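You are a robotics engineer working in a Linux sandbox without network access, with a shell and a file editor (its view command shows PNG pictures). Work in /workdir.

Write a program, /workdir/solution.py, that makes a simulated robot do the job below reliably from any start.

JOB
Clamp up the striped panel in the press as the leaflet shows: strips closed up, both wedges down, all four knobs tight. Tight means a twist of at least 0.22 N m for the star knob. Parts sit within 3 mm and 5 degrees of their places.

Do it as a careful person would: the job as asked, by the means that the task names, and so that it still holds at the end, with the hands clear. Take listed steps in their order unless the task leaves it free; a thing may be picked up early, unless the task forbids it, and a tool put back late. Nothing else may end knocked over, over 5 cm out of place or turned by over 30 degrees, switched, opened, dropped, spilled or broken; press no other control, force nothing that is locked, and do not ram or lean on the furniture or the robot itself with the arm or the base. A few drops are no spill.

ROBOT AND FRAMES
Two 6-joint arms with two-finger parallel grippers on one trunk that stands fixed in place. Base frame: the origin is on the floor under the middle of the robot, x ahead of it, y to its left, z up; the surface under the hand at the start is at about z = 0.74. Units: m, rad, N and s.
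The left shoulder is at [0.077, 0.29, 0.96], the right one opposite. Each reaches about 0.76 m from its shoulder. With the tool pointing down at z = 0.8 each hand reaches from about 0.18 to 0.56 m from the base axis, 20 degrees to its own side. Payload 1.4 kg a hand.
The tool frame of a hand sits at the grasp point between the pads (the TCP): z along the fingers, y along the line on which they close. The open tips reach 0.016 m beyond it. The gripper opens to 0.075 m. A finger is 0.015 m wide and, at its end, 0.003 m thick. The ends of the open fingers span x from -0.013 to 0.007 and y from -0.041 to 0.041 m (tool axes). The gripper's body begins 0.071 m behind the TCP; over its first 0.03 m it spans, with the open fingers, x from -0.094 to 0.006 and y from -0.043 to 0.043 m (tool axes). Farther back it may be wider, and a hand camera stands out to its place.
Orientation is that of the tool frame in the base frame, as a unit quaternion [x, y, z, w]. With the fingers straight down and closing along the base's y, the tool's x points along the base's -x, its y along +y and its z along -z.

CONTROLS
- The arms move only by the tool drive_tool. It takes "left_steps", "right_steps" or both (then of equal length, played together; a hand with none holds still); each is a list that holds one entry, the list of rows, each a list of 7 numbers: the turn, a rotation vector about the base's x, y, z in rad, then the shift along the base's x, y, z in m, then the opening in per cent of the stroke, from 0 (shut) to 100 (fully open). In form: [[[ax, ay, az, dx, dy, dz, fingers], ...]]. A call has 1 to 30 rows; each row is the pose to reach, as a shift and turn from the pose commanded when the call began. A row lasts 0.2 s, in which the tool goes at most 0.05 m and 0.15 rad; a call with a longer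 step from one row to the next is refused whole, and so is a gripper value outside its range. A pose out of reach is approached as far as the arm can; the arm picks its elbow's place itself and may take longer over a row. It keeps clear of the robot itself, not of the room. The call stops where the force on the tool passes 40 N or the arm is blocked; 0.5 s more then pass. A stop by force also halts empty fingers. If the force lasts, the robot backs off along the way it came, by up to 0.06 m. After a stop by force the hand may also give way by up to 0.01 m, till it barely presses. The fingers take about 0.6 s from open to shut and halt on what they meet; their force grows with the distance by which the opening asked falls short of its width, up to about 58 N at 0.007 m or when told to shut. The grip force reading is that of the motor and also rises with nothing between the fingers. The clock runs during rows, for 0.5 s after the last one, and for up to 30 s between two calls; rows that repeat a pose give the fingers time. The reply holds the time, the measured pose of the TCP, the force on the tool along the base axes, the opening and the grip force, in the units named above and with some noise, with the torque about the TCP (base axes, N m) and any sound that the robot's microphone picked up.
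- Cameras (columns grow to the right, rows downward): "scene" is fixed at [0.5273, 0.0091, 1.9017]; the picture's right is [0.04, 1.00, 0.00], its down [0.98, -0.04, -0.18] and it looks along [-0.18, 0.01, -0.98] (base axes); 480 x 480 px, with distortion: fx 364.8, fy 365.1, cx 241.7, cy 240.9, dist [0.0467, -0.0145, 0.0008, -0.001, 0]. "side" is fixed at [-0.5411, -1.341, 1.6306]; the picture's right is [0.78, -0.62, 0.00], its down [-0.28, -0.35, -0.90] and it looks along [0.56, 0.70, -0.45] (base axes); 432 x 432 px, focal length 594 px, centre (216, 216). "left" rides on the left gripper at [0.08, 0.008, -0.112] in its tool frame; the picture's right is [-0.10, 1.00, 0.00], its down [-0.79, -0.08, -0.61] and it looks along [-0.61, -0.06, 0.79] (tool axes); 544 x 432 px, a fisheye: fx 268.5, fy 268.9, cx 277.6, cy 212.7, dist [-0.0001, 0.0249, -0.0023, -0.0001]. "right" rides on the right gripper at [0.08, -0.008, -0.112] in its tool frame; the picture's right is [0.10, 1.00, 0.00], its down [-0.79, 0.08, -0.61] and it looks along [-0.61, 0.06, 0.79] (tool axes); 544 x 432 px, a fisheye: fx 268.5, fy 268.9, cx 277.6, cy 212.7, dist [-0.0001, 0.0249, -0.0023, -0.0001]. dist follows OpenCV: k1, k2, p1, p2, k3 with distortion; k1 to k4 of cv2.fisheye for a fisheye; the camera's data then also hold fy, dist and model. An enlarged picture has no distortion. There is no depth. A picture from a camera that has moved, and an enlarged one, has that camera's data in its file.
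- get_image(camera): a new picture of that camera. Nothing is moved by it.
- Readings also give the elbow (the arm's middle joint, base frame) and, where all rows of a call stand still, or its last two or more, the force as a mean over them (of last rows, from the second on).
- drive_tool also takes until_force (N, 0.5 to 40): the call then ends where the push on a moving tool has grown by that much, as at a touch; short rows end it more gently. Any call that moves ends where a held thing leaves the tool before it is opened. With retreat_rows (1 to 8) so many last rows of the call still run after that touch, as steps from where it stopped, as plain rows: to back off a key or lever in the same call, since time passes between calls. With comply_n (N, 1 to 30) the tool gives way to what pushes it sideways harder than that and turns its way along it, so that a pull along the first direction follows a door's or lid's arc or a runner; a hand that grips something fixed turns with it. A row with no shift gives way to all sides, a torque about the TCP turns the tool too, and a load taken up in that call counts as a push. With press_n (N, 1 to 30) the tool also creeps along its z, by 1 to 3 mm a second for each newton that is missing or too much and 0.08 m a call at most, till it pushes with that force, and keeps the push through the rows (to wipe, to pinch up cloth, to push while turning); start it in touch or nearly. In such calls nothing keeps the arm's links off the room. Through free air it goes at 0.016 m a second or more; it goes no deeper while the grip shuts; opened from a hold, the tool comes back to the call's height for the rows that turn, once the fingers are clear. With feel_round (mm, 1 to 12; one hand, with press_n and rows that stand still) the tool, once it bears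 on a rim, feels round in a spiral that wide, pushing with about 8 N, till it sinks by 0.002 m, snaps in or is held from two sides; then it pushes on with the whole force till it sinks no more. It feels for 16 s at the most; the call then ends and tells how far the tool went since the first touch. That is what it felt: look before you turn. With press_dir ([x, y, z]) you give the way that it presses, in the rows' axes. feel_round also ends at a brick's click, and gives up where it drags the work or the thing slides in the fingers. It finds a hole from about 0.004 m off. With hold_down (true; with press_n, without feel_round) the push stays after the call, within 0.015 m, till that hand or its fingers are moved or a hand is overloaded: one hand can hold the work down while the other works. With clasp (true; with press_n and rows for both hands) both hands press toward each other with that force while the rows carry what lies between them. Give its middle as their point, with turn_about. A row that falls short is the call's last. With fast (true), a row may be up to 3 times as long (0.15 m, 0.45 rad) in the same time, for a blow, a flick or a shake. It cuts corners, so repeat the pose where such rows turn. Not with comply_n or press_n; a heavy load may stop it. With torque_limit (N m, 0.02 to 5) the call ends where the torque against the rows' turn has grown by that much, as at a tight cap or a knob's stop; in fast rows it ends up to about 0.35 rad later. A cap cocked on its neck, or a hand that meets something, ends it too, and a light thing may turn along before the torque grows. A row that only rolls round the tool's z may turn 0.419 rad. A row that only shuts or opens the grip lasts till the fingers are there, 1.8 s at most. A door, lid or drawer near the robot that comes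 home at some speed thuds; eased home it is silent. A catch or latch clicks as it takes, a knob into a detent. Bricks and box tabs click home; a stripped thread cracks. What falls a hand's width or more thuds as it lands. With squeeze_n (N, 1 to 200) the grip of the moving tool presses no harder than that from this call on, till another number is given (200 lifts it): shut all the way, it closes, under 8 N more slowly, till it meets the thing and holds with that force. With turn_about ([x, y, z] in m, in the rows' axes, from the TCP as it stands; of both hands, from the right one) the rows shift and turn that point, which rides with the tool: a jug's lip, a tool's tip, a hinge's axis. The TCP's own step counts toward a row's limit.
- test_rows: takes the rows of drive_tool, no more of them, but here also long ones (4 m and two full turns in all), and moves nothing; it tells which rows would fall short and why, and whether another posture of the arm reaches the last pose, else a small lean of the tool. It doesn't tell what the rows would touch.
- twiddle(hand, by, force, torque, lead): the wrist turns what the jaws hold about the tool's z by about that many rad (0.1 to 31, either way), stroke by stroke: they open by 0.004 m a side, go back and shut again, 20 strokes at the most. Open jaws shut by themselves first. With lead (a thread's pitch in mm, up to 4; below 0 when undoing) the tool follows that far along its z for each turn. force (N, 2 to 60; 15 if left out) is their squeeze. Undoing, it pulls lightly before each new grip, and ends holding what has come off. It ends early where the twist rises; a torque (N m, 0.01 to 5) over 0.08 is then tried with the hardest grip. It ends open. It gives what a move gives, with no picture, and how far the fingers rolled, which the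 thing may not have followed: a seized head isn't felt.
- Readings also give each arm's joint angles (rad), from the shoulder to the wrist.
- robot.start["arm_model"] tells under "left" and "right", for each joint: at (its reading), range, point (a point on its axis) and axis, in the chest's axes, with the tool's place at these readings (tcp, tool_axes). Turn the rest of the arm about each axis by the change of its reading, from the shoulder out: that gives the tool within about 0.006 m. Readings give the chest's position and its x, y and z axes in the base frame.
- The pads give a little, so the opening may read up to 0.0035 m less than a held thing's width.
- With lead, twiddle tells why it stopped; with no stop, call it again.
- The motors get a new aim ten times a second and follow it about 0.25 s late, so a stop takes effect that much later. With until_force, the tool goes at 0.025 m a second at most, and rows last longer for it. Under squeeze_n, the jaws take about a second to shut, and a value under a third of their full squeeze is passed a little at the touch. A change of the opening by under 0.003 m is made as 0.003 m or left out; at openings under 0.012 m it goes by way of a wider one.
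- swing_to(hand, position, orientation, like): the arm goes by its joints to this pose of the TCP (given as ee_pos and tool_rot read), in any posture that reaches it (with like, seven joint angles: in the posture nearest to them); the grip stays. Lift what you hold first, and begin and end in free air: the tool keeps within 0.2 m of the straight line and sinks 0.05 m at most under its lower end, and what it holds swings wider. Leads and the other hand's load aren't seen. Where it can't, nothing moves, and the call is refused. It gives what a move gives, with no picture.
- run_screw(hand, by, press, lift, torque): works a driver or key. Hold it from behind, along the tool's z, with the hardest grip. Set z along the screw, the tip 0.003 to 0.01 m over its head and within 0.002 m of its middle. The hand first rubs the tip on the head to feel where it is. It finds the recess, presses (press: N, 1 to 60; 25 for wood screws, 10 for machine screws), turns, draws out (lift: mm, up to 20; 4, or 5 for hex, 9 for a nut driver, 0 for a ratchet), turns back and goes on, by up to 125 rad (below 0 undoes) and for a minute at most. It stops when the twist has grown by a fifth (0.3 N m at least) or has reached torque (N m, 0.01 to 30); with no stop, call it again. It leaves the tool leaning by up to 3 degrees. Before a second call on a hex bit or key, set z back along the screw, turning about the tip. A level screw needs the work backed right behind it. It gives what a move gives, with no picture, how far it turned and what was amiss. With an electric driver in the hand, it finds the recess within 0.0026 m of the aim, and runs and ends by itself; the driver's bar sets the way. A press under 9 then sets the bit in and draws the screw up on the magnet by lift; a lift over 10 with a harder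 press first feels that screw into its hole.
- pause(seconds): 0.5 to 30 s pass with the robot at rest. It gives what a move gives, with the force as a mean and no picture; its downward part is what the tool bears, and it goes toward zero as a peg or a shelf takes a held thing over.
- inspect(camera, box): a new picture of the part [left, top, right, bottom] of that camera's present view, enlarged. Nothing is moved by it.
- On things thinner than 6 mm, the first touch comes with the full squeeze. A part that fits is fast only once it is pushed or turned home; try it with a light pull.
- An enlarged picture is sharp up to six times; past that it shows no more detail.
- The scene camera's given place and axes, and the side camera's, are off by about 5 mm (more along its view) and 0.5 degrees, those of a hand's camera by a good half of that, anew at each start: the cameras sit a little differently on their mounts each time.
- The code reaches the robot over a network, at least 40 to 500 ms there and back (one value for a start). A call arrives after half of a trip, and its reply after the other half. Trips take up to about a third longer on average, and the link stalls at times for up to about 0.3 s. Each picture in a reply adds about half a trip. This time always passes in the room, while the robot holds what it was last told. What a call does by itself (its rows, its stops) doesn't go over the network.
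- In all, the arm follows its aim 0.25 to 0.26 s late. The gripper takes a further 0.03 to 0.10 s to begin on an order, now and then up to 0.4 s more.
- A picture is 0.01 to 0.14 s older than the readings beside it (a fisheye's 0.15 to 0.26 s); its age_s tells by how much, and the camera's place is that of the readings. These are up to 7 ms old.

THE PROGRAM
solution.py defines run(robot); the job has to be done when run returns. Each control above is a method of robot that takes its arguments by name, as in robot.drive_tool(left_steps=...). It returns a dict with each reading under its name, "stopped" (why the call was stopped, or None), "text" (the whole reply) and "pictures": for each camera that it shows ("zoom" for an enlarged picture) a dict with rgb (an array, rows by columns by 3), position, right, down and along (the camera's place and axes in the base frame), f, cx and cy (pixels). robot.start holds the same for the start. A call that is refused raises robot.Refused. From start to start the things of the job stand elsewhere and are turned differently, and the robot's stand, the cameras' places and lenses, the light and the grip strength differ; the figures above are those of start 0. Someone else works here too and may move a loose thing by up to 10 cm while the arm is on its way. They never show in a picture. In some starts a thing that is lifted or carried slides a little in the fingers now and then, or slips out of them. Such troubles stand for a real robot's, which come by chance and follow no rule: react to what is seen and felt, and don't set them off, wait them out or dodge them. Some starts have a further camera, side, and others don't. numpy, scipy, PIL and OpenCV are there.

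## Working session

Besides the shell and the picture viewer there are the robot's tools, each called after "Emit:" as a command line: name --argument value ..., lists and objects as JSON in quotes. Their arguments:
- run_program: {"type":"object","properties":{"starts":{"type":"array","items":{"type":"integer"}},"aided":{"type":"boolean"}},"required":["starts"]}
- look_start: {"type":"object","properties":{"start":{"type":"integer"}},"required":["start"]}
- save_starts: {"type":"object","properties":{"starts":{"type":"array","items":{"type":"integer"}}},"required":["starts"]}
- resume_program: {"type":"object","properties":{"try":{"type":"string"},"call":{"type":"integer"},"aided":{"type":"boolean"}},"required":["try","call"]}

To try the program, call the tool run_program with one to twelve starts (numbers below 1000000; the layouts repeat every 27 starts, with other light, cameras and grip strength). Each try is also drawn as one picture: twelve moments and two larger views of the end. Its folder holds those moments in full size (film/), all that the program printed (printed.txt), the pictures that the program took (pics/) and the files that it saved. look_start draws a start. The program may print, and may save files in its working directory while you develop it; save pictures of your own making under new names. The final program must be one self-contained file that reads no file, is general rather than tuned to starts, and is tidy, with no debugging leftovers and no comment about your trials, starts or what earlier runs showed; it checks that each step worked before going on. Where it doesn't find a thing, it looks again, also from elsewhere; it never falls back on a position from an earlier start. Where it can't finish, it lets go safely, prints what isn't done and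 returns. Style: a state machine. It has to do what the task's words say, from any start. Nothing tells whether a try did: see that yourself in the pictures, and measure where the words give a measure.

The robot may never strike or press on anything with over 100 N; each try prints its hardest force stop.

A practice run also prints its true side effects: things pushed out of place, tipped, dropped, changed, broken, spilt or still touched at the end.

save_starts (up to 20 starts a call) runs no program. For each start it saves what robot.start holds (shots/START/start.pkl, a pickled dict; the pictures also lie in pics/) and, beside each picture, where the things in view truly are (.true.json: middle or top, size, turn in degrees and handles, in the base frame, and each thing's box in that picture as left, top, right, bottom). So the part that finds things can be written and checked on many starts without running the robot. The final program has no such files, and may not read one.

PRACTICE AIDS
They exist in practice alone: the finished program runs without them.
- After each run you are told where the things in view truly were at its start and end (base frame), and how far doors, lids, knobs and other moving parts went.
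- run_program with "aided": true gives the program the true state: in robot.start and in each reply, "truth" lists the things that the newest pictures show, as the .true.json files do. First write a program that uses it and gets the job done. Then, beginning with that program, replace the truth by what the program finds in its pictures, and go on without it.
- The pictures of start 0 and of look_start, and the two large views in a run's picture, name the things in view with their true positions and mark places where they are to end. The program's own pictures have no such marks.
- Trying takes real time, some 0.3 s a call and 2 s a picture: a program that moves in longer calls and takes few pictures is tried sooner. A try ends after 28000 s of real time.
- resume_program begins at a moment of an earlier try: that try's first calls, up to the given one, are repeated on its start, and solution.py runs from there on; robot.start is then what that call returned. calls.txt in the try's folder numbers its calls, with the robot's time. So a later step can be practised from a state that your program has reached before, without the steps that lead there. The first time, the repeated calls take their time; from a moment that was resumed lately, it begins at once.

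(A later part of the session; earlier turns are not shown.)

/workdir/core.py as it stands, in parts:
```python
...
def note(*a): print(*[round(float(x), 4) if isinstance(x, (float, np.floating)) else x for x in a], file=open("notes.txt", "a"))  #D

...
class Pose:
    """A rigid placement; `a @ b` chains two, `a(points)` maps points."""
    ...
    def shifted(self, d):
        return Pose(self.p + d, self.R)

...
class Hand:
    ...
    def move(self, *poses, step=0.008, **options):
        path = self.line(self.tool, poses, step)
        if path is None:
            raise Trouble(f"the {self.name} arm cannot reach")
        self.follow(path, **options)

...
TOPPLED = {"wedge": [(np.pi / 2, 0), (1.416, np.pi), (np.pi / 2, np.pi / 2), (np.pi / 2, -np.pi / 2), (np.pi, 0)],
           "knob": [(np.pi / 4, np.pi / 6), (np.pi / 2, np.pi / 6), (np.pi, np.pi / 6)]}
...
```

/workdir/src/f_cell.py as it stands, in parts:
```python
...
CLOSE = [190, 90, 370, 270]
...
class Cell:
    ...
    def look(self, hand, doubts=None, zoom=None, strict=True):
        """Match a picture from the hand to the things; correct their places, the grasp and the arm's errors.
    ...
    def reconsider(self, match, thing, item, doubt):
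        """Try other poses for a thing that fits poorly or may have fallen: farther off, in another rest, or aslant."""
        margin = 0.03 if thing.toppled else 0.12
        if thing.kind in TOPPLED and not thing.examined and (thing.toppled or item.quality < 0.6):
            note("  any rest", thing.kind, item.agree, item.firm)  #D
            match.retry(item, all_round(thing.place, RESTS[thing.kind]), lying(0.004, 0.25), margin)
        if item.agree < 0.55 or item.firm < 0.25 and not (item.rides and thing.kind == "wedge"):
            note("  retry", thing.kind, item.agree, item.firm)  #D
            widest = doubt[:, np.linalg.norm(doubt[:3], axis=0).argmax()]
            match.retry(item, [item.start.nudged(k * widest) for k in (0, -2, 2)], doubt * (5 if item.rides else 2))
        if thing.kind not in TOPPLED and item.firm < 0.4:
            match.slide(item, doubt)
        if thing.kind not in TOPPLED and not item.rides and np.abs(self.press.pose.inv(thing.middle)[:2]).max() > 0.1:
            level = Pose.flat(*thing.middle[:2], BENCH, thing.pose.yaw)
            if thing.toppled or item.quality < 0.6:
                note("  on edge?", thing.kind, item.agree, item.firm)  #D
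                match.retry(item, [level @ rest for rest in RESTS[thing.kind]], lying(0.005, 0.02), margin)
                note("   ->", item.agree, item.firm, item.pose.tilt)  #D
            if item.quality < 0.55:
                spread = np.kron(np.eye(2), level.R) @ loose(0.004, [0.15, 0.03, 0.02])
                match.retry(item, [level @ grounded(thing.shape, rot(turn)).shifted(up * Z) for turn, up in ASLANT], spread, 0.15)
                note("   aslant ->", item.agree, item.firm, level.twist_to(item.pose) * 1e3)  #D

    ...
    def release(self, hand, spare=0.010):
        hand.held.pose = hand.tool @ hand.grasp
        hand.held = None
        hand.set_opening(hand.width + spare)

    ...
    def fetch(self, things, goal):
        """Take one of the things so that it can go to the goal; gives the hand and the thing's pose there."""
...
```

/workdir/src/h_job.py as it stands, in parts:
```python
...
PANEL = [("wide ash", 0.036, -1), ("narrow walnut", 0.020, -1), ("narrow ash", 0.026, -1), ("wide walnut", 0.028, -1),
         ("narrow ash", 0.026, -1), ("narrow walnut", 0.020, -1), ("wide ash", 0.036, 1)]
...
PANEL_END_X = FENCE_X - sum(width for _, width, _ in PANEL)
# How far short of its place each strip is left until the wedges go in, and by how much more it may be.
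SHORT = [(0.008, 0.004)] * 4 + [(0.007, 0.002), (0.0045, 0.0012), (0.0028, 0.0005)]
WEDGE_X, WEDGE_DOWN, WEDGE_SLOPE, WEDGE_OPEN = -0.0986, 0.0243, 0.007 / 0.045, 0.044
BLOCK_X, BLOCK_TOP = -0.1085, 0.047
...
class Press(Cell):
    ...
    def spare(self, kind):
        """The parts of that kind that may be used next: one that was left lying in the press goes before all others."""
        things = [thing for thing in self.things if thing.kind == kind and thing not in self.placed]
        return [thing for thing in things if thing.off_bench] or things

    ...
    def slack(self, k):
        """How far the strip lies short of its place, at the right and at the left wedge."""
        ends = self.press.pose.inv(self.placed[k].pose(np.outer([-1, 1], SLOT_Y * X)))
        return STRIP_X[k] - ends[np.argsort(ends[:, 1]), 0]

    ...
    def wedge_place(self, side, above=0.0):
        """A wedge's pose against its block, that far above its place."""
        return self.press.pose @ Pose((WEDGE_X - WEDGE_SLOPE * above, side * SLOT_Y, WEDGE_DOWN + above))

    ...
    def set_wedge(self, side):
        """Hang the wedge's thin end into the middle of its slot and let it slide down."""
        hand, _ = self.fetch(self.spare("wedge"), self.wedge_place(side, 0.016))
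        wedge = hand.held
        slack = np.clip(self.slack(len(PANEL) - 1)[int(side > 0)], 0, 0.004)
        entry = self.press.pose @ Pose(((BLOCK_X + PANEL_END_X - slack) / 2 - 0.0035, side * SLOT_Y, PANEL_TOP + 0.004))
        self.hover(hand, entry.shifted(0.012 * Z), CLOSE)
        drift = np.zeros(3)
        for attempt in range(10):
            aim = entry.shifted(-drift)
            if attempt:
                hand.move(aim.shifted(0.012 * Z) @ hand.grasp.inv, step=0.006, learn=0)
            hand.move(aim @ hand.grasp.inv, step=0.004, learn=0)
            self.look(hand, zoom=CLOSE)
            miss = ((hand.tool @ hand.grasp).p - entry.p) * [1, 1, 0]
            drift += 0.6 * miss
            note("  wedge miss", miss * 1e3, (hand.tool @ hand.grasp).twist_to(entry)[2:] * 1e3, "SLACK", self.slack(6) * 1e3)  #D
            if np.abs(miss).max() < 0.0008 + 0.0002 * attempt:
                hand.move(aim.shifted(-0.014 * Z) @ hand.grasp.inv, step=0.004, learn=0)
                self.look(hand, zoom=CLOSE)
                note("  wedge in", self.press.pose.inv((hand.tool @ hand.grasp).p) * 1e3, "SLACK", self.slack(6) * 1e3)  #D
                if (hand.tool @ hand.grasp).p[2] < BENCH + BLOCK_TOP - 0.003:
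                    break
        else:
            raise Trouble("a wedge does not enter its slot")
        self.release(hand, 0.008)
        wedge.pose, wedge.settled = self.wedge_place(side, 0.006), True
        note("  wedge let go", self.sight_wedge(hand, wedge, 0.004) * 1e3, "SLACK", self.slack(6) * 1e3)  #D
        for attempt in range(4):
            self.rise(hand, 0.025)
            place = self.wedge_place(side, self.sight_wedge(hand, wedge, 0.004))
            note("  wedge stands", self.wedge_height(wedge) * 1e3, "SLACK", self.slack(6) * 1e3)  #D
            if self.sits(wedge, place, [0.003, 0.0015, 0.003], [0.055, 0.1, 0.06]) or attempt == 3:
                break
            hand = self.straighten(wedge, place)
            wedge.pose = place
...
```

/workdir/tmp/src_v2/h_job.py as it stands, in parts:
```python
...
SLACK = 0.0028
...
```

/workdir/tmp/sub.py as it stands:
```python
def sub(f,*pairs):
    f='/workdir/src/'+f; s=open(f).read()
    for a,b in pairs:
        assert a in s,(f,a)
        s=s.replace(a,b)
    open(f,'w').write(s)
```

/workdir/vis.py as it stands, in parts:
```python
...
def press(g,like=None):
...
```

```bash
cd /workdir/tmp; python - <<'E'
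from sub import sub
sub('f_cell.py',("if thing.kind not in TOPPLED and item.firm < 0.4:\n            match.slide","if thing.kind not in TOPPLED and item.firm < 0.25:\n            match.slide"))
sub('h_job.py',
("(0.0045, 0.0012), (0.0028, 0.0005)]","(0.005, 0.0012), (0.0032, 0.0006)]"),
('''        """Hang the wedge's thin end into the middle of its slot and let it slide down."""
        hand, _ = self.fetch(self.spare("wedge"), self.wedge_place(side, 0.016))
''','''        """Hang the wedge's thin end into its slot and lower it along the block: if it fell, it would drive itself too deep."""
        seat = self.wedge_place(side, 0.0055)
        hand, _ = self.fetch(self.spare("wedge"), seat)
'''),
("""                hand.move(aim.shifted(-0.014 * Z) @ hand.grasp.inv, step=0.004, learn=0)
""","""                aim = aim.shifted(-0.014 * Z)
                hand.move(aim @ hand.grasp.inv, step=0.004, learn=0)
"""),
("""        self.release(hand, 0.008)
        wedge.pose, wedge.settled = self.wedge_place(side, 0.006), True
""","""        rest = seat((-0.0012, 0, 0)) - (hand.tool @ hand.grasp).p
        hand.move(aim.shifted(rest * [1, 0.7, 1]) @ hand.grasp.inv, step=0.003, learn=0)
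        self.look(hand, zoom=CLOSE)  #D
        note("  wedge low", (seat.inv @ hand.tool @ hand.grasp).p * 1e3, "SLACK", self.slack(6) * 1e3)  #D
        self.release(hand, 0.008)
        wedge.pose, wedge.settled = seat, True
"""))
E
cd ..; cat > tmp/w5.sh <<'E'
#!/bin/bash
for d in runs/$1_start*; do echo -n "${d#runs/}: "; grep -E '^strip 6 short|wedge in|wedge low|wedge let go|wedge stands|^TRUTH|TROUBLE' $d/notes.txt | awk '/^strip 6/{s=$0;n++;next} {if(s){print s; print n; s=""} print}' | sed -E 's/([0-9]\.[0-9])[0-9]+/\1/g; s/  +/ /g; s/\[ /[/g; s/ \]/]/g; s/strip 6 short ([^ ]*) slack (\[[^]]*\]).*/s6 \2/; s/TRUTH.*(we.*we.*)/T \1/; s/SLACK //; s/wedge //; s/stands ([^ ]*) .*/st \1/' | uniq | tr '\n' '|' | sed 's/| /|/g' | cut -c1-700; echo; done
E
chmod +x tmp/w5.sh; ./freeze.sh
```

```text
(no output)
```

Emit:
run_program --starts '[424,431,437,438,441,448,451,426]' --aided true

```text
start 424: the program ran to its end; ended at 778 s after 546 calls; force stops 0; side effects: none; picture: runs/073_start424/film.png
truly, at the start (base frame, m): wide ash strip middle [0.448, 0.239, 0.749], turned 3.0 degrees; narrow walnut strip middle [0.633, 0.31, 0.749], turned 2.0 degrees; narrow ash strip middle [0.471, -0.25, 0.749], turned 3.0 degrees; wide walnut strip middle [0.494, -0.316, 0.749], turned -1.0 degrees; narrow ash strip middle [0.482, 0.185, 0.749], turned 0.0 degrees; narrow walnut strip middle [0.516, 0.12, 0.749], turned -2.0 degrees; wide ash strip middle [0.42, 0.389, 0.749], turned -174.0 degrees; press wedge middle [0.587, -0.564, 0.763], turned 39.0 degrees; oak clamping bar middle [0.455, -0.388, 0.75], turned -84.0 degrees; press wedge middle [0.63, -0.26, 0.763], turned 14.0 degrees; oak clamping bar middle [0.501, -0.452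, 0.75], turned -88.0 degrees; star knob middle [0.428, -0.572, 0.751], turned 99.0 degrees; star knob middle [0.352, -0.583, 0.751], turned 164.0 degrees; star knob middle [0.502, -0.549, 0.751], turned 69.0 degrees; star knob middle [0.757, -0.318, 0.751], turned 64.0 degrees; model divider middle [0.395, -0.673, 0.8], turned -90.0 degrees
truly, at the end (base frame, m): wide ash strip middle [0.604, -0.07, 0.781], turned -90.0 degrees; narrow walnut strip middle [0.476, -0.069, 0.781], turned -90.0 degrees; narrow ash strip middle [0.553, -0.07, 0.781], turned 90.0 degrees; wide walnut strip middle [0.526, -0.071, 0.781], turned 90.0 degrees; narrow ash strip middle [0.499, -0.069, 0.781], turned -90.0 degrees; narrow walnut strip middle [0.576, -0.07, 0.781], turned -90.0 degrees; wide ash strip middle [0.448, -0.069, 0.781], turned 90.0 degrees; press wedge middle [0.417, -0.17, 0.787], turned -90.0 degrees; oak clamping bar middle [0.455, -0.388, 0.75], turned -84.0 degrees; press wedge middle [0.417, 0.031, 0.787], turned -90.0 degrees; oak clamping bar middle [0.501, -0.452, 0.75], turned -88.0 degrees; star knob middle [0.428, -0.572, 0.751], turned 99.0 degrees; star knob middle [0.352, -0.583, 0.751], turned 164.0 degrees; star knob middle [0.502, -0.549, 0.751], turned 69.0 degrees; star knob middle [0.757, -0.318, 0.751], turned 64.0 degrees; model divider middle [0.395, -0.673, 0.8], turned -90.0 degrees
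recovering: a wide walnut has been moved
recovering: the left arm stopped: stopped in row 4 (left hand): the held thing left the tool; the commanded pose is now the measured one

start 431: the program ran to its end; ended at 734 s after 483 calls; force stops 0; side effects: none; picture: runs/073_start431/film.png
truly, at the start (base frame, m): wide ash strip middle [0.503, 0.347, 0.749], turned -1.0 degrees; narrow walnut strip middle [0.421, 0.406, 0.749], turned -176.0 degrees; narrow ash strip middle [0.47, -0.154, 0.749], turned 0.0 degrees; wide walnut strip middle [0.47, -0.226, 0.749], turned -3.0 degrees; narrow ash strip middle [0.497, 0.24, 0.749], turned 7.0 degrees; narrow walnut strip middle [0.329, 0.227, 0.749], turned -91.0 degrees; wide ash strip middle [0.498, 0.493, 0.749], turned 180.0 degrees; press wedge middle [0.66, -0.317, 0.763], turned 121.0 degrees; oak clamping bar middle [0.478, -0.291, 0.75], turned -94.0 degrees; press wedge middle [0.695, -0.075, 0.763], turned 95.0 degrees; oak clamping bar middle [0.485, -0.344, 0.75], turned -90.0 degrees; star knob middle [0.576, -0.403, 0.751], turned 105.0 degrees; star knob middle [0.64, -0.458, 0.751], turned -60.0 degrees; star knob middle [0.654, -0.253, 0.751], turned -25.0 degrees; star knob middle [0.358, -0.419, 0.751], turned 116.0 degrees; model divider middle [0.395, -0.573, 0.8], turned -90.0 degrees
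truly, at the end (base frame, m): wide ash strip middle [0.604, 0.03, 0.781], turned -90.0 degrees; narrow walnut strip middle [0.476, 0.031, 0.781], turned 90.0 degrees; narrow ash strip middle [0.499, 0.029, 0.781], turned 90.0 degrees; wide walnut strip middle [0.526, 0.029, 0.781], turned 90.0 degrees; narrow ash strip middle [0.553, 0.029, 0.781], turned -90.0 degrees; narrow walnut strip middle [0.576, 0.03, 0.781], turned -90.0 degrees; wide ash strip middle [0.448, 0.031, 0.781], turned 90.0 degrees; press wedge middle [0.416, -0.068, 0.791], turned -90.0 degrees; oak clamping bar middle [0.478, -0.291, 0.75], turned -94.0 degrees; press wedge middle [0.416, 0.13, 0.79], turned -90.0 degrees; oak clamping bar middle [0.485, -0.344, 0.75], turned -90.0 degrees; star knob middle [0.576, -0.403, 0.751], turned 105.0 degrees; star knob middle [0.64, -0.458, 0.751], turned -60.0 degrees; star knob middle [0.654, -0.253, 0.751], turned -25.0 degrees; star knob middle [0.358, -0.419, 0.751], turned 116.0 degrees; model divider middle [0.395, -0.573, 0.8], turned -90.0 degrees

start 437: the program ran to its end; ended at 662 s after 434 calls; force stops 0; side effects: none; picture: runs/073_start437/film.png
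truly, at the start (base frame, m): wide ash strip middle [0.42, 0.236, 0.749], turned -1.0 degrees; narrow walnut strip middle [0.445, 0.296, 0.749], turned -176.0 degrees; narrow ash strip middle [0.432, -0.259, 0.749], turned 5.0 degrees; wide walnut strip middle [0.42, -0.328, 0.749], turned -2.0 degrees; narrow ash strip middle [0.432, 0.185, 0.749], turned 0.0 degrees; narrow walnut strip middle [0.386, 0.131, 0.749], turned 5.0 degrees; wide ash strip middle [0.399, 0.391, 0.749], turned 177.0 degrees; press wedge middle [0.599, -0.292, 0.763], turned -133.0 degrees; oak clamping bar middle [0.491, -0.383, 0.75], turned -90.0 degrees; press wedge middle [0.782, -0.308, 0.763], turned 73.0 degrees; oak clamping bar middle [0.422, -0.49, 0.75], turned -79.0 degrees; star knob middle [0.252, -0.235, 0.751], turned -101.0 degrees; star knob middle [0.284, -0.411, 0.751], turned -119.0 degrees; star knob middle [0.368, -0.579, 0.751], turned 47.0 degrees; star knob middle [0.536, -0.577, 0.751], turned -14.0 degrees
truly, at the end (base frame, m): wide ash strip middle [0.554, -0.07, 0.781], turned -90.0 degrees; narrow walnut strip middle [0.426, -0.069, 0.781], turned 90.0 degrees; narrow ash strip middle [0.503, -0.069, 0.781], turned 90.0 degrees; wide walnut strip middle [0.476, -0.07, 0.781], turned 90.0 degrees; narrow ash strip middle [0.449, -0.07, 0.781], turned -90.0 degrees; narrow walnut strip middle [0.526, -0.071, 0.781], turned 90.0 degrees; wide ash strip middle [0.398, -0.071, 0.781], turned 90.0 degrees; press wedge middle [0.366, -0.168, 0.792], turned -90.0 degrees; oak clamping bar middle [0.491, -0.383, 0.75], turned -90.0 degrees; press wedge middle [0.366, 0.03, 0.791], turned -90.0 degrees; oak clamping bar middle [0.422, -0.49, 0.75], turned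 -79.0 degrees; star knob middle [0.252, -0.235, 0.751], turned -101.0 degrees; star knob middle [0.284, -0.411, 0.751], turned -119.0 degrees; star knob middle [0.368, -0.579, 0.751], turned 47.0 degrees; star knob middle [0.536, -0.577, 0.751], turned -14.0 degrees; model divider middle [0.345, -0.673, 0.8], turned -90.0 degrees
recovering: the narrow walnut is not where it was expected

start 438: the program ran to its end; ended at 928 s after 505 calls; force stops 0; side effects: none; picture: runs/073_start438/film.png
truly, at the start (base frame, m): wide ash strip middle [0.467, 0.288, 0.749], turned -1.0 degrees; narrow walnut strip middle [0.599, 0.356, 0.749], turned 6.0 degrees; narrow ash strip middle [0.477, -0.2, 0.749], turned 1.0 degrees; wide walnut strip middle [0.327, -0.046, 0.749], turned 85.0 degrees; narrow ash strip middle [0.492, 0.229, 0.749], turned 1.0 degrees; narrow walnut strip middle [0.481, 0.179, 0.749], turned 1.0 degrees; wide ash strip middle [0.427, 0.429, 0.749], turned -175.0 degrees; press wedge middle [0.553, -0.263, 0.763], turned -12.0 degrees; oak clamping bar middle [0.462, -0.317, 0.75], turned -90.0 degrees; press wedge middle [0.639, -0.311, 0.763], turned 88.0 degrees; oak clamping bar middle [0.466, -0.376, 0.75], turned -93.0 degrees; star knob middle [0.394, -0.443, 0.751], turned 98.0 degrees; star knob middle [0.461, -0.541, 0.751], turned -35.0 degrees; star knob middle [0.452, -0.454, 0.751], turned 175.0 degrees; star knob middle [0.595, -0.473, 0.751], turned 18.0 degrees; model divider middle [0.395, -0.623, 0.8], turned -90.0 degrees
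truly, at the end (base frame, m): wide ash strip middle [0.604, -0.019, 0.781], turned -90.0 degrees; narrow walnut strip middle [0.476, -0.02, 0.781], turned -90.0 degrees; narrow ash strip middle [0.553, -0.02, 0.781], turned 90.0 degrees; wide walnut strip middle [0.526, -0.021, 0.781], turned 90.0 degrees; narrow ash strip middle [0.499, -0.021, 0.781], turned -90.0 degrees; narrow walnut strip middle [0.576, -0.02, 0.781], turned -90.0 degrees; wide ash strip middle [0.448, -0.02, 0.781], turned 90.0 degrees; press wedge middle [0.416, -0.119, 0.791], turned -90.0 degrees; oak clamping bar middle [0.462, -0.317, 0.75], turned -90.0 degrees; press wedge middle [0.416, 0.082, 0.792], turned -90.0 degrees; oak clamping bar middle [0.466, -0.376, 0.75], turned -93.0 degrees; star knob middle [0.394, -0.443, 0.751], turned 98.0 degrees; star knob middle [0.461, -0.541, 0.751], turned -35.0 degrees; star knob middle [0.452, -0.454, 0.751], turned 175.0 degrees; star knob middle [0.595, -0.473, 0.751], turned 18.0 degrees; model divider middle [0.395, -0.623, 0.8], turned -90.0 degrees
recovering: a narrow walnut has been moved
recovering: a wide ash has been moved

start 441: the program ran to its end; ended at 927 s after 376 calls; force stops 1, the hardest at 40 N; side effects: none; picture: runs/073_start441/film.png
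truly, at the start (base frame, m): wide ash strip middle [0.389, 0.245, 0.749], turned -3.0 degrees; narrow walnut strip middle [0.373, 0.333, 0.749], turned 9.0 degrees; narrow ash strip middle [0.514, -0.281, 0.749], turned 3.0 degrees; wide walnut strip middle [0.44, -0.335, 0.749], turned 0.0 degrees; narrow ash strip middle [0.432, 0.185, 0.749], turned 0.0 degrees; narrow walnut strip middle [0.47, 0.13, 0.749], turned -5.0 degrees; wide ash strip middle [0.454, 0.383, 0.749], turned -179.0 degrees; press wedge middle [0.662, -0.169, 0.763], turned -6.0 degrees; oak clamping bar middle [0.433, -0.391, 0.75], turned -87.0 degrees; press wedge middle [0.722, -0.435, 0.763], turned -92.0 degrees; oak clamping bar middle [0.461, -0.474, 0.75], turned -83.0 degrees; star knob middle [0.265, -0.331, 0.751], turned 111.0 degrees; star knob middle [0.683, -0.494, 0.751], turned 162.0 degrees; star knob middle [0.408, -0.585, 0.751], turned 140.0 degrees; star knob middle [0.273, -0.472, 0.751], turned 24.0 degrees
truly, at the end (base frame, m): wide ash strip middle [0.546, -0.07, 0.781], turned -90.0 degrees; narrow walnut strip middle [0.373, 0.333, 0.749], turned 9.0 degrees; narrow ash strip middle [0.494, -0.069, 0.781], turned 90.0 degrees; wide walnut strip middle [0.448, -0.459, 0.749], turned 2.0 degrees; narrow ash strip middle [0.432, 0.185, 0.749], turned 0.0 degrees; narrow walnut strip middle [0.518, -0.071, 0.781], turned -90.0 degrees; wide ash strip middle [0.454, 0.383, 0.749], turned -179.0 degrees; press wedge middle [0.662, -0.169, 0.763], turned -6.0 degrees; oak clamping bar middle [0.437, -0.52, 0.75], turned -87.0 degrees; press wedge middle [0.722, -0.435, 0.763], turned -92.0 degrees; oak clamping bar middle [0.464, -0.546, 0.75], turned -88.0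 degrees; star knob middle [0.265, -0.331, 0.751], turned 111.0 degrees; star knob middle [0.683, -0.494, 0.751], turned 162.0 degrees; star knob middle [0.408, -0.585, 0.751], turned 140.0 degrees; star knob middle [0.273, -0.472, 0.751], turned 24.0 degrees; model divider middle [0.345, -0.673, 0.8], turned -90.0 degrees
recovering: the right arm stopped: stopped in row 8 (right hand): the held thing left the tool; the commanded pose is now the measured one
recovering: a wide walnut has been moved
recovering: the fingers missed the wide walnut
recovering: the fingers missed the wide walnut
recovering: the fingers missed the wide walnut
recovering: the fingers missed the wide walnut
recovering: the fingers missed the wide walnut
recovering: the right arm stopped: stopped in row 1 (right hand): the force on the tool passed its limit at 40 N (the readings are from after the stop); the commanded pose is now the measured one
recovering: the fingers missed the wide walnut
not done: laying the strips, setting the wedges, pushing the wedges down, laying the bars, putting on the knobs, tightening the knobs, the last check (the fingers missed the wide walnut)

start 448: the program ran to its end; ended at 790 s after 480 calls; force stops 0; side effects: none; picture: runs/073_start448/film.png
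truly, at the start (base frame, m): wide ash strip middle [0.534, 0.246, 0.749], turned 1.0 degrees; narrow walnut strip middle [0.635, 0.323, 0.749], turned 177.0 degrees; narrow ash strip middle [0.561, -0.282, 0.749], turned -3.0 degrees; wide walnut strip middle [0.507, -0.338, 0.749], turned 1.0 degrees; narrow ash strip middle [0.508, 0.189, 0.749], turned -3.0 degrees; narrow walnut strip middle [0.623, 0.115, 0.749], turned -175.0 degrees; wide ash strip middle [0.48, 0.398, 0.749], turned 180.0 degrees; press wedge middle [0.75, -0.149, 0.763], turned 171.0 degrees; oak clamping bar middle [0.578, -0.397, 0.75], turned -91.0 degrees; press wedge middle [0.395, -0.141, 0.763], turned 83.0 degrees; oak clamping bar middle [0.551, -0.461, 0.75], turned -93.0 degrees; star knob middle [0.705, -0.594, 0.751], turned 164.0 degrees; star knob middle [0.36, -0.244, 0.751], turned 104.0 degrees; star knob middle [0.45, -0.591, 0.751], turned 45.0 degrees; star knob middle [0.619, -0.553, 0.751], turned -5.0 degrees; model divider middle [0.445, -0.673, 0.8], turned -90.0 degrees
truly, at the end (base frame, m): wide ash strip middle [0.654, -0.069, 0.781], turned -90.0 degrees; narrow walnut strip middle [0.626, -0.069, 0.781], turned 90.0 degrees; narrow ash strip middle [0.603, -0.07, 0.781], turned 90.0 degrees; wide walnut strip middle [0.576, -0.07, 0.781], turned 90.0 degrees; narrow ash strip middle [0.549, -0.07, 0.781], turned -90.0 degrees; narrow walnut strip middle [0.526, -0.07, 0.781], turned 90.0 degrees; wide ash strip middle [0.498, -0.07, 0.781], turned 90.0 degrees; press wedge middle [0.466, 0.029, 0.79], turned -90.0 degrees; oak clamping bar middle [0.578, -0.397, 0.75], turned -91.0 degrees; press wedge middle [0.466, -0.17, 0.792], turned -90.0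 degrees; oak clamping bar middle [0.551, -0.461, 0.75], turned -93.0 degrees; star knob middle [0.705, -0.594, 0.751], turned 164.0 degrees; star knob middle [0.36, -0.244, 0.751], turned 104.0 degrees; star knob middle [0.45, -0.591, 0.751], turned 45.0 degrees; star knob middle [0.619, -0.553, 0.751], turned -5.0 degrees

start 451: the program ran to its end; ended at 906 s after 468 calls; force stops 0; side effects: none; picture: runs/073_start451/film.png
truly, at the start (base frame, m): wide ash strip middle [0.448, 0.239, 0.749], turned 3.0 degrees; narrow walnut strip middle [0.633, 0.31, 0.749], turned 2.0 degrees; narrow ash strip middle [0.471, -0.25, 0.749], turned 3.0 degrees; wide walnut strip middle [0.494, -0.316, 0.749], turned -1.0 degrees; narrow ash strip middle [0.482, 0.185, 0.749], turned 0.0 degrees; narrow walnut strip middle [0.516, 0.12, 0.749], turned -2.0 degrees; wide ash strip middle [0.42, 0.389, 0.749], turned -174.0 degrees; press wedge middle [0.587, -0.563, 0.763], turned 39.0 degrees; oak clamping bar middle [0.455, -0.388, 0.75], turned -84.0 degrees; press wedge middle [0.63, -0.26, 0.763], turned 14.0 degrees; oak clamping bar middle [0.501, -0.452, 0.75], turned -88.0 degrees; star knob middle [0.429, -0.572, 0.751], turned 99.0 degrees; star knob middle [0.352, -0.583, 0.751], turned 164.0 degrees; star knob middle [0.502, -0.549, 0.751], turned 69.0 degrees; star knob middle [0.757, -0.318, 0.751], turned 64.0 degrees; model divider middle [0.395, -0.673, 0.8], turned -90.0 degrees
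truly, at the end (base frame, m): wide ash strip middle [0.605, -0.07, 0.781], turned -90.0 degrees; narrow walnut strip middle [0.477, -0.069, 0.781], turned -90.0 degrees; narrow ash strip middle [0.554, -0.07, 0.781], turned 90.0 degrees; wide walnut strip middle [0.527, -0.071, 0.781], turned 90.0 degrees; narrow ash strip middle [0.5, -0.07, 0.781], turned -90.0 degrees; narrow walnut strip middle [0.577, -0.07, 0.781], turned -90.0 degrees; wide ash strip middle [0.449, -0.069, 0.781], turned 90.0 degrees; press wedge middle [0.417, -0.169, 0.785], turned -90.0 degrees; oak clamping bar middle [0.455, -0.388, 0.75], turned -84.0 degrees; press wedge middle [0.417, 0.031, 0.783], turned -90.0 degrees; oak clamping bar middle [0.501, -0.452, 0.75], turned -88.0 degrees; star knob middle [0.429, -0.572, 0.751], turned 99.0 degrees; star knob middle [0.352, -0.583, 0.751], turned 164.0 degrees; star knob middle [0.502, -0.549, 0.751], turned 69.0 degrees; star knob middle [0.757, -0.318, 0.751], turned 64.0 degrees; model divider middle [0.395, -0.673, 0.8], turned -90.0 degrees
recovering: the wide walnut is not where it was expected

start 426: the program ran to its end; ended at 695 s after 482 calls; force stops 0; side effects: none; picture: runs/073_start426/film.png
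truly, at the start (base frame, m): wide ash strip middle [0.41, 0.36, 0.749], turned 4.0 degrees; narrow walnut strip middle [0.395, 0.502, 0.749], turned -179.0 degrees; narrow ash strip middle [0.394, -0.166, 0.749], turned 1.0 degrees; wide walnut strip middle [0.44, -0.483, 0.749], turned -9.0 degrees; narrow ash strip middle [0.384, 0.297, 0.749], turned -2.0 degrees; narrow walnut strip middle [0.36, 0.229, 0.749], turned -6.0 degrees; wide ash strip middle [0.44, 0.443, 0.749], turned -178.0 degrees; press wedge middle [0.661, -0.312, 0.763], turned -98.0 degrees; oak clamping bar middle [0.39, -0.283, 0.75], turned -90.0 degrees; press wedge middle [0.609, -0.104, 0.763], turned 67.0 degrees; oak clamping bar middle [0.428, -0.329, 0.75], turned 90.0 degrees; star knob middle [0.251, -0.374, 0.751], turned -174.0 degrees; star knob middle [0.236, 0.037, 0.751], turned 164.0 degrees; star knob middle [0.531, -0.226, 0.751], turned 149.0 degrees; star knob middle [0.249, -0.499, 0.751], turned -109.0 degrees; model divider middle [0.295, -0.573, 0.8], turned -90.0 degrees
truly, at the end (base frame, m): wide ash strip middle [0.504, 0.029, 0.781], turned -90.0 degrees; narrow walnut strip middle [0.376, 0.031, 0.781], turned 90.0 degrees; narrow ash strip middle [0.453, 0.03, 0.781], turned 90.0 degrees; wide walnut strip middle [0.426, 0.029, 0.781], turned 90.0 degrees; narrow ash strip middle [0.399, 0.029, 0.781], turned -90.0 degrees; narrow walnut strip middle [0.476, 0.03, 0.781], turned -90.0 degrees; wide ash strip middle [0.349, 0.03, 0.781], turned 90.0 degrees; press wedge middle [0.317, -0.07, 0.784], turned -90.0 degrees; oak clamping bar middle [0.39, -0.283, 0.75], turned -90.0 degrees; press wedge middle [0.317, 0.131, 0.788], turned -90.0 degrees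; oak clamping bar middle [0.428, -0.329, 0.75], turned 90.0 degrees; star knob middle [0.251, -0.374, 0.751], turned -174.0 degrees; star knob middle [0.236, 0.037, 0.751], turned 164.0 degrees; star knob middle [0.531, -0.226, 0.751], turned 149.0 degrees; star knob middle [0.249, -0.499, 0.751], turned -109.0 degrees; model divider middle [0.295, -0.573, 0.8], turned -90.0 degrees
```

```bash
cd /workdir; tmp/w5.sh 073
```

```text
073_start424: TROUBLE a wide walnut has been moved|TROUBLE the left arm stopped: stopped in row 4 (left hand): the held thing left the tool; the commanded pose is now the measured one|s6 [3.8 3.3]|8|in [-101.1 -100.5 41.0] [3.3 3.4]|low [-0.2 0.0 0.] [1.3 3.6]|let go 2.1 [1.2 3.9]|st 2.2|in [-101.4 98.5 42.2] [1.8 3.5]|low [0.0 2.1 -0.8] [1.4 1.8]|let go 3.5 [1.5 1.6]|st 3.5|st 3.0|st 0.9|T we[-98,-100,47] we[-98,101,47]|

073_start426: s6 [3.7 3.5]|7|in [-99.3 -99.4 50.6] [3.4 3.3]|in [-102.0 -100.8 40.2] [2.8 3.9]|low [-1.2 -0.0 2.2] [1.5 4.]|let go 0.5 [0.8 4.0]|st 0.6|st -1.3|in [-101.4 99.5 43.5] [1.1 3.5]|low [0.4 0.6 -2.2] [0.9 1.6]|let go 1.4 [1.0 1.4]|st 1.4|T we[-98,-100,44] we[-98,101,48]|

073_start431: s6 [3.5 3.3]|8|in [-100.8 -99.5 38.7] [2.8 3.1]|low [-0.7 1.3 2.5] [2.0 3.3]|let go 6.0 [1.9 3.5]|st 6.4|in [-101.2 100.0 39.3] [2.6 3.3]|low [-0.8 -0.3 0.9] [1.9 2.3]|let go 20.6 [1.8 1.9]|st 27.3|T we[-99,-98,51] we[-99,100,50]|

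073_start437: TROUBLE the narrow walnut is not where it was expected|s6 [3.5 2.7]|5|in [-100.4 -100.2 41.0] [3.1 3.]|low [0.1 1.5 1.6] [2.1 3.0]|let go 6.5 [1.8 3.1]|st 5.9|in [-100.8 99.1 40.2] [2.3 2.7]|low [-0.3 -0.5 -1.0] [2.0 1.9]|let go 3.9 [2.1 1.8]|st 4.2|T we[-99,-98,52] we[-99,100,51]|

073_start438: TROUBLE a narrow walnut has been moved|TROUBLE a wide ash has been moved|s6 [2.9 3.4]|9|in [-101.1 -100.8 39.0] [1.7 3.3]|low [-0.6 0.3 2.3] [1.5 3.3]|let go 4.9 [1.5 3.5]|st 5.2|in [-99.3 101.3 41.6] [2.3 3.1]|low [1.8 2.4 2.9] [2.1 2.0]|let go 6.9 [2.3 1.9]|st 6.0|T we[-99,-99,51] we[-99,102,52]|

073_start441: TROUBLE the right arm stopped: stopped in row 8 (right hand): the held thing left the tool; the commanded pose is now the measured one|TROUBLE a wide walnut has been moved|TROUBLE the fingers missed the wide walnut|TROUBLE the right arm stopped: stopped in row 1 (right hand): the force on the tool passed its limit at 40 N (the readings are from after the stop); the commanded pose is now the measured one|TROUBLE the fingers missed the wide walnut|

073_start448: s6 [3.6 3.2]|8|in [-101.4 -99.5 41.1] [3.2 3.1]|low [-0.7 0.2 3.1] [2.0 3.5]|let go 6.7 [1.9 3.5]|st 6.8|in [-100.5 100.2 40.5] [2.5 3.2]|low [0.0 -0.5 1.9] [2.0 1.9]|let go 3.6 [2.0 1.6]|st 3.5|T we[-99,99,50] we[-99,-100,52]|

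073_start451: TROUBLE the wide walnut is not where it was expected|s6 [2.9 2.8]|4|in [-100.9 -100.6 39.6] [2.4 2.8]|low [-0.2 0.4 -0.7] [1.1 3.2]|let go 1.0 [0.9 3.3]|st 1.1|in [-100.7 99.7 41.0] [1.5 2.5]|low [-0.0 1.5 0.3] [1.4 1.5]|let go -1.7 [1.3 0.8]|st -1.4|st -3.3|T we[-98,-99,45] we[-98,101,43]|
```

```bash
cd /workdir/tmp; python - <<'E'
from sub import sub
sub('h_job.py',
('''        seat = self.wedge_place(side, 0.0055)
        hand, _ = self.fetch(self.spare("wedge"), seat)
        wedge = hand.held
        slack = np.clip(self.slack(len(PANEL) - 1)[int(side > 0)], 0, 0.004)
        entry = self.press.pose @ Pose(((BLOCK_X + PANEL_END_X - slack) / 2 - 0.0035, side * SLOT_Y, PANEL_TOP + 0.004))
''','''        def slack():
            return np.clip(self.slack(len(PANEL) - 1)[int(side > 0)], 0.0015, 0.0036)

        hand, _ = self.fetch(self.spare("wedge"), self.wedge_place(side, 0.005))
        wedge = hand.held
        entry = self.press.pose @ Pose(((BLOCK_X + PANEL_END_X - slack()) / 2 - 0.0035, side * SLOT_Y, PANEL_TOP + 0.004))
'''),
("""        rest = seat((-0.0012, 0, 0)) - (hand.tool @ hand.grasp).p
        hand.move(aim.shifted(rest * [1, 0.7, 1]) @ hand.grasp.inv, step=0.003, learn=0)
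""","""        seat = self.wedge_place(side, (slack() - WEDGE_PLAY) / WEDGE_SLOPE)
        rest = seat((-0.0006, 0, 0)) - (hand.tool @ hand.grasp).p
        if rest[2] < -0.001:
            hand.move(aim.shifted(rest * [1, 0.7, 1]) @ hand.grasp.inv, step=0.003, learn=0)
"""),
("WEDGE_X, WEDGE_DOWN, WEDGE_SLOPE, WEDGE_OPEN = -0.0986, 0.0243, 0.007 / 0.045, 0.044",
 "WEDGE_X, WEDGE_DOWN, WEDGE_SLOPE, WEDGE_PLAY, WEDGE_OPEN = -0.0986, 0.0243, 0.007 / 0.045, 0.0007, 0.044"))
E
cd ..; grep -nE 'STATE|slide|SITS|TROUBLE|RELAY|retry|  pic|FETCH|^pick|gripped|on edge|aslant|   ->|SURVEY|MISSING|NO WAY' runs/073_start441/notes.txt | sed -E 's/([0-9]\.[0-9]{2})[0-9]+/\1/g; s/  +/ /g' | awk '/held thing left/{p=1} {b[NR]=$0} p&&!d{for(i=NR-12;i<NR;i++)print b[i]; d=1} p' | cut -c1-230 | head -120
```

```text
647:SITS narrow ash [-0.4, -1.8, -0.0, 0.0, -0.0, -5.4]
648:STATE CLOSE_STRIP 136 295.0
651: pic 27
652:SITS narrow ash [-0.8, 0.2, 0.2, -13.2, -0.2, -4.3]
658: pic 28
662: pic 29
664:STATE LAY_STRIP 148 314.8
665:FETCH wide walnut right lean 0.15 cost 0 0 [ 0.44 -0.34 0.74] 0.0 direct
668: pic 30
669:pick wide walnut seen off [ 0.48 0.86 0. 0. 0. -0.46] 0.81
672:gripped wide walnut 0.03 0.03 off [-0.15 0.43 0.74]
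675: pic 31
678:TROUBLE the right arm stopped: stopped in row 8 (right hand): the held thing left the tool; the commanded pose is now the measured one
679:STATE RECOVER 158 332.2
680:STATE SURVEY 160 332.2
1011:SURVEY [('press', 0), ('leaflet', 0), ('narrow ash', 2.0), ('wide ash', 1.9), ('bar', 1.7), ('bar', 1.6), ('narrow walnut', 1.5), ('wide walnut', 1.1), ('knob', 1.7), ('knob', 1.7), ('knob', 1.6), ('wedge', 1.9), ('wedge', 1.
1012:MISSING [] 
1013:STATE LAY_STRIP 171 341.1
1016: retry wide walnut 0.52 0.03
1017: slide [-42.11 -0. 0. ] False 0.53 0.01 was 0.52 0.03
1018: on edge? wide walnut 0.52 0.03
1019: -> 0.52 0.03 0.0
1020: aslant -> 0.52 0.03 [ 0.82 -8.06 0. 0. 0. 2.08]
1022: pic 32
1023:FETCH wide walnut right lean 0.0 rough cost 24.8 0 [ 0.44 -0.36 0.74] 0.0 (array([ 0.44, -0.34, 0.74]), 0.0)
1025: retry wide walnut 0.38 0.04
1026: slide [30.31 -0. 0. ] True 0.60 0.52 was 0.61 0.17
1027: on edge? wide walnut 0.61 0.17
1028: -> 0.61 0.17 0.0
1029: aslant -> 0.61 0.17 [-4.25 -7.3 0. 0. 0. -1.94]
1031: pic 33
1032:pick wide walnut seen off [-4.25 -7.3 0. 0. 0. -1.94] 0.39
1033:TROUBLE a wide walnut has been moved
1034:STATE RECOVER 179 385.7
1035:STATE SURVEY 181 385.7
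1846:SURVEY [('press', 0), ('leaflet', 0), ('narrow ash', 2.0), ('wide ash', 1.9), ('bar', 1.7), ('narrow walnut', 1.5), ('bar', 1.5), ('wide walnut', 1.0), ('knob', 1.7), ('knob', 1.7), ('knob', 1.6), ('wedge', 1.9), ('wedge', 1.
1847:MISSING [] 
1848:STATE LAY_STRIP 192 394.6
1850: retry wide walnut 0.50 0.02
1851: slide [16.73 -0.01 0. ] True 0.53 0.35 was 0.50 0.02
1852: on edge? wide walnut 0.50 0.02
1853: -> 0.50 0.02 0.0
1854: aslant -> 0.73 0.16 [ 0.83 -7.63 8.38 206.13 13.15 4.3 ]
1856: pic 34
1857:FETCH wide walnut right lean 0.0 rough cost 16.8 0 [ 0.45 -0.36 0.75] 0.0 (array([ 0.44, -0.34, 0.74]), 0.0)
1859: retry wide walnut 0.69 0.04
1860: slide [-41.89 -0.42 -1.88] False 0.74 0.16 was 0.74 0.02
1861: on edge? wide walnut 0.74 0.02
1862: -> 0.74 0.02 0.24
1863: aslant -> 0.74 0.02 [ 1.44 2.87 13.89 242.8 -0.17 -0.07]
1865: pic 35
1866:pick wide walnut seen off [ 1.56 1.03 5.51 36.69 -13.45 -2.54] 0.38
1870:gripped wide walnut 0.0 0.03 off [ 1.42 -1.23 7.25]
1871:TROUBLE the fingers missed the wide walnut
1872:STATE RECOVER 203 457.7
1873:STATE SURVEY 205 457.7
2564:SURVEY [('press', 0), ('leaflet', 0), ('narrow ash', 2.0), ('wide ash', 1.9), ('bar', 1.7), ('narrow walnut', 1.5), ('bar', 1.4), ('knob', 1.7), ('knob', 1.7), ('knob', 1.6), ('wedge', 1.9), ('wedge', 1.9), ('knob', 1.4), ('s
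2565:MISSING [] 
2566:STATE LAY_STRIP 216 464.4
2567:FETCH wide walnut right lean 0.15 cost 0 0 [ 0.45 -0.36 0.75] 0.0 direct
2569: retry wide walnut 0.07 0.00
2570: on edge? wide walnut 0.64 0.29
2571: -> 0.81 0.69 0.00
2573: pic 36
2574:pick wide walnut seen off [ -1.81 -24.91 -12.94 -238.98 16.29 -80.02] 0.75
2575:FETCH wide walnut right lean 0.15 rough cost 24.8 0 [ 0.44 -0.38 0.74] 0.0 (array([ 0.47, -0.35, 0.74]), 0.0)
2578: pic 37
2579:pick wide walnut seen off [-0.04 0.83 0. 0. 0. -1.52] 0.81
2583:gripped wide walnut 0.0 0.03 off [-3.42 -4.22 -2.16]
2584:TROUBLE the fingers missed the wide walnut
2585:STATE RECOVER 226 525.0
2586:STATE SURVEY 228 525.0
3277:SURVEY [('press', 0), ('leaflet', 0), ('narrow ash', 2.0), ('wide ash', 1.9), ('bar', 1.6), ('wide walnut', 1.5), ('narrow walnut', 1.5), ('bar', 1.2), ('knob', 1.7), ('knob', 1.7), ('knob', 1.6), ('wedge', 1.9), ('wedge', 1.
3278:MISSING [] 
3279:STATE LAY_STRIP 239 531.9
3283: pic 38
3284:FETCH wide walnut right lean 0.0 rough cost 24.8 0 [ 0.45 -0.4 0.74] 0.0 (array([ 0.47, -0.35, 0.74]), 0.0)
3287: pic 39
3288:pick wide walnut seen off [-0.28 -1.45 0. 0. 0. -3.06] 0.75
3292:gripped wide walnut 0.0 0.03 off [ 0.01 -5.53 -2.61]
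3293:TROUBLE the fingers missed the wide walnut
3294:STATE RECOVER 251 590.8
3295:STATE SURVEY 253 590.8
3868:SURVEY [('press', 0), ('leaflet', 0), ('narrow ash', 2.0), ('wide ash', 1.9), ('wide walnut', 1.6), ('bar', 1.6), ('narrow walnut', 1.5), ('bar', 1.2), ('knob', 1.7), ('knob', 1.7), ('knob', 1.6), ('wedge', 1.9), ('wedge', 1.
3869:MISSING [] 
3870:STATE LAY_STRIP 264 597.2
3873: pic 40
3874:FETCH wide walnut right lean 0.0 rough cost 24.8 0 [ 0.45 -0.42 0.74] 0.0 (array([ 0.47, -0.35, 0.74]), 0.0)
3877: pic 41
3878:pick wide walnut seen off [-0.03 0.6 0. 0. 0. 2.04] 0.79
3881:gripped wide walnut 0.01 0.03 off [ 0.45 -13. -7.47]
3882:TROUBLE the fingers missed the wide walnut
3883:STATE RECOVER 274 654.4
3884:STATE SURVEY 277 656.6
4759:SURVEY [('press', 0), ('leaflet', 0), ('narrow ash', 2.0), ('wide ash', 1.9), ('narrow walnut', 1.5), ('wide walnut', 1.4), ('bar', 1.2), ('bar', 1.1), ('knob', 1.7), ('knob', 1.7), ('knob', 1.6), ('wedge', 1.9), ('wedge', 1.
4760:MISSING [] 
4761:STATE LAY_STRIP 288 662.3
4764: pic 42
4765:FETCH wide walnut right lean 0.93 rough cost 25.87 0 [ 0.45 -0.44 0.74] 0.0 (array([ 0.47, -0.4 , 0.74]), 0.0)
4768: pic 43
4769:pick wide walnut seen off [-0.32 -0.66 0. 0. 0. 0.25] 0.87
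4773:gripped wide walnut 0.0 0.03 off [-7.91 -1.01 2.02]
4774:TROUBLE the fingers missed the wide walnut
4775:STATE RECOVER 299 722.3
4776:STATE SURVEY 301 722.3
5377:SURVEY [('press', 0), ('leaflet', 0), ('narrow ash', 2.0), ('wide ash', 1.9), ('narrow walnut', 1.5), ('wide walnut', 1.5), ('bar', 1.2), ('knob', 1.7), ('knob', 1.7), ('knob', 1.6), ('wedge', 1.9), ('wedge', 1.8), ('knob', 1
5378:MISSING ['bar'] 
5379:STATE LAY_STRIP 312 731.0
5380:FETCH wide walnut right lean 0.0 cost 0 0 [ 0.45 -0.45 0.74] 0.0 direct
5383: pic 44
5384:pick wide walnut seen off [-0.28 -1.17 0. 0. 0. 1.27] 0.87
5389:TROUBLE the right arm stopped: stopped in row 1 (right hand): the force on the tool passed its limit at 40 N (the readings are from after the stop); the commanded pose is now the measured one
5390:STATE RECOVER 319 774.4
5391:STATE SURVEY 321 774.4
6268:SURVEY [('press', 0), ('leaflet', 0), ('narrow ash', 1.9), ('wide ash', 1.9), ('narrow walnut', 1.5), ('bar', 1.4), ('wide walnut', 1.3), ('bar', 1.2), ('knob', 1.7), ('knob', 1.7), ('knob', 1.6), ('wedge', 1.9), ('wedge', 1.
6269:MISSING [] 
6270:STATE LAY_STRIP 332 781.1
6274: pic 45
6275:FETCH wide walnut right lean 0.0 rough cost 24.8 0 [ 0.45 -0.45 0.74] 0.0 (array([ 0.47, -0.4 , 0.74]), 0.0)
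6278: pic 46
```

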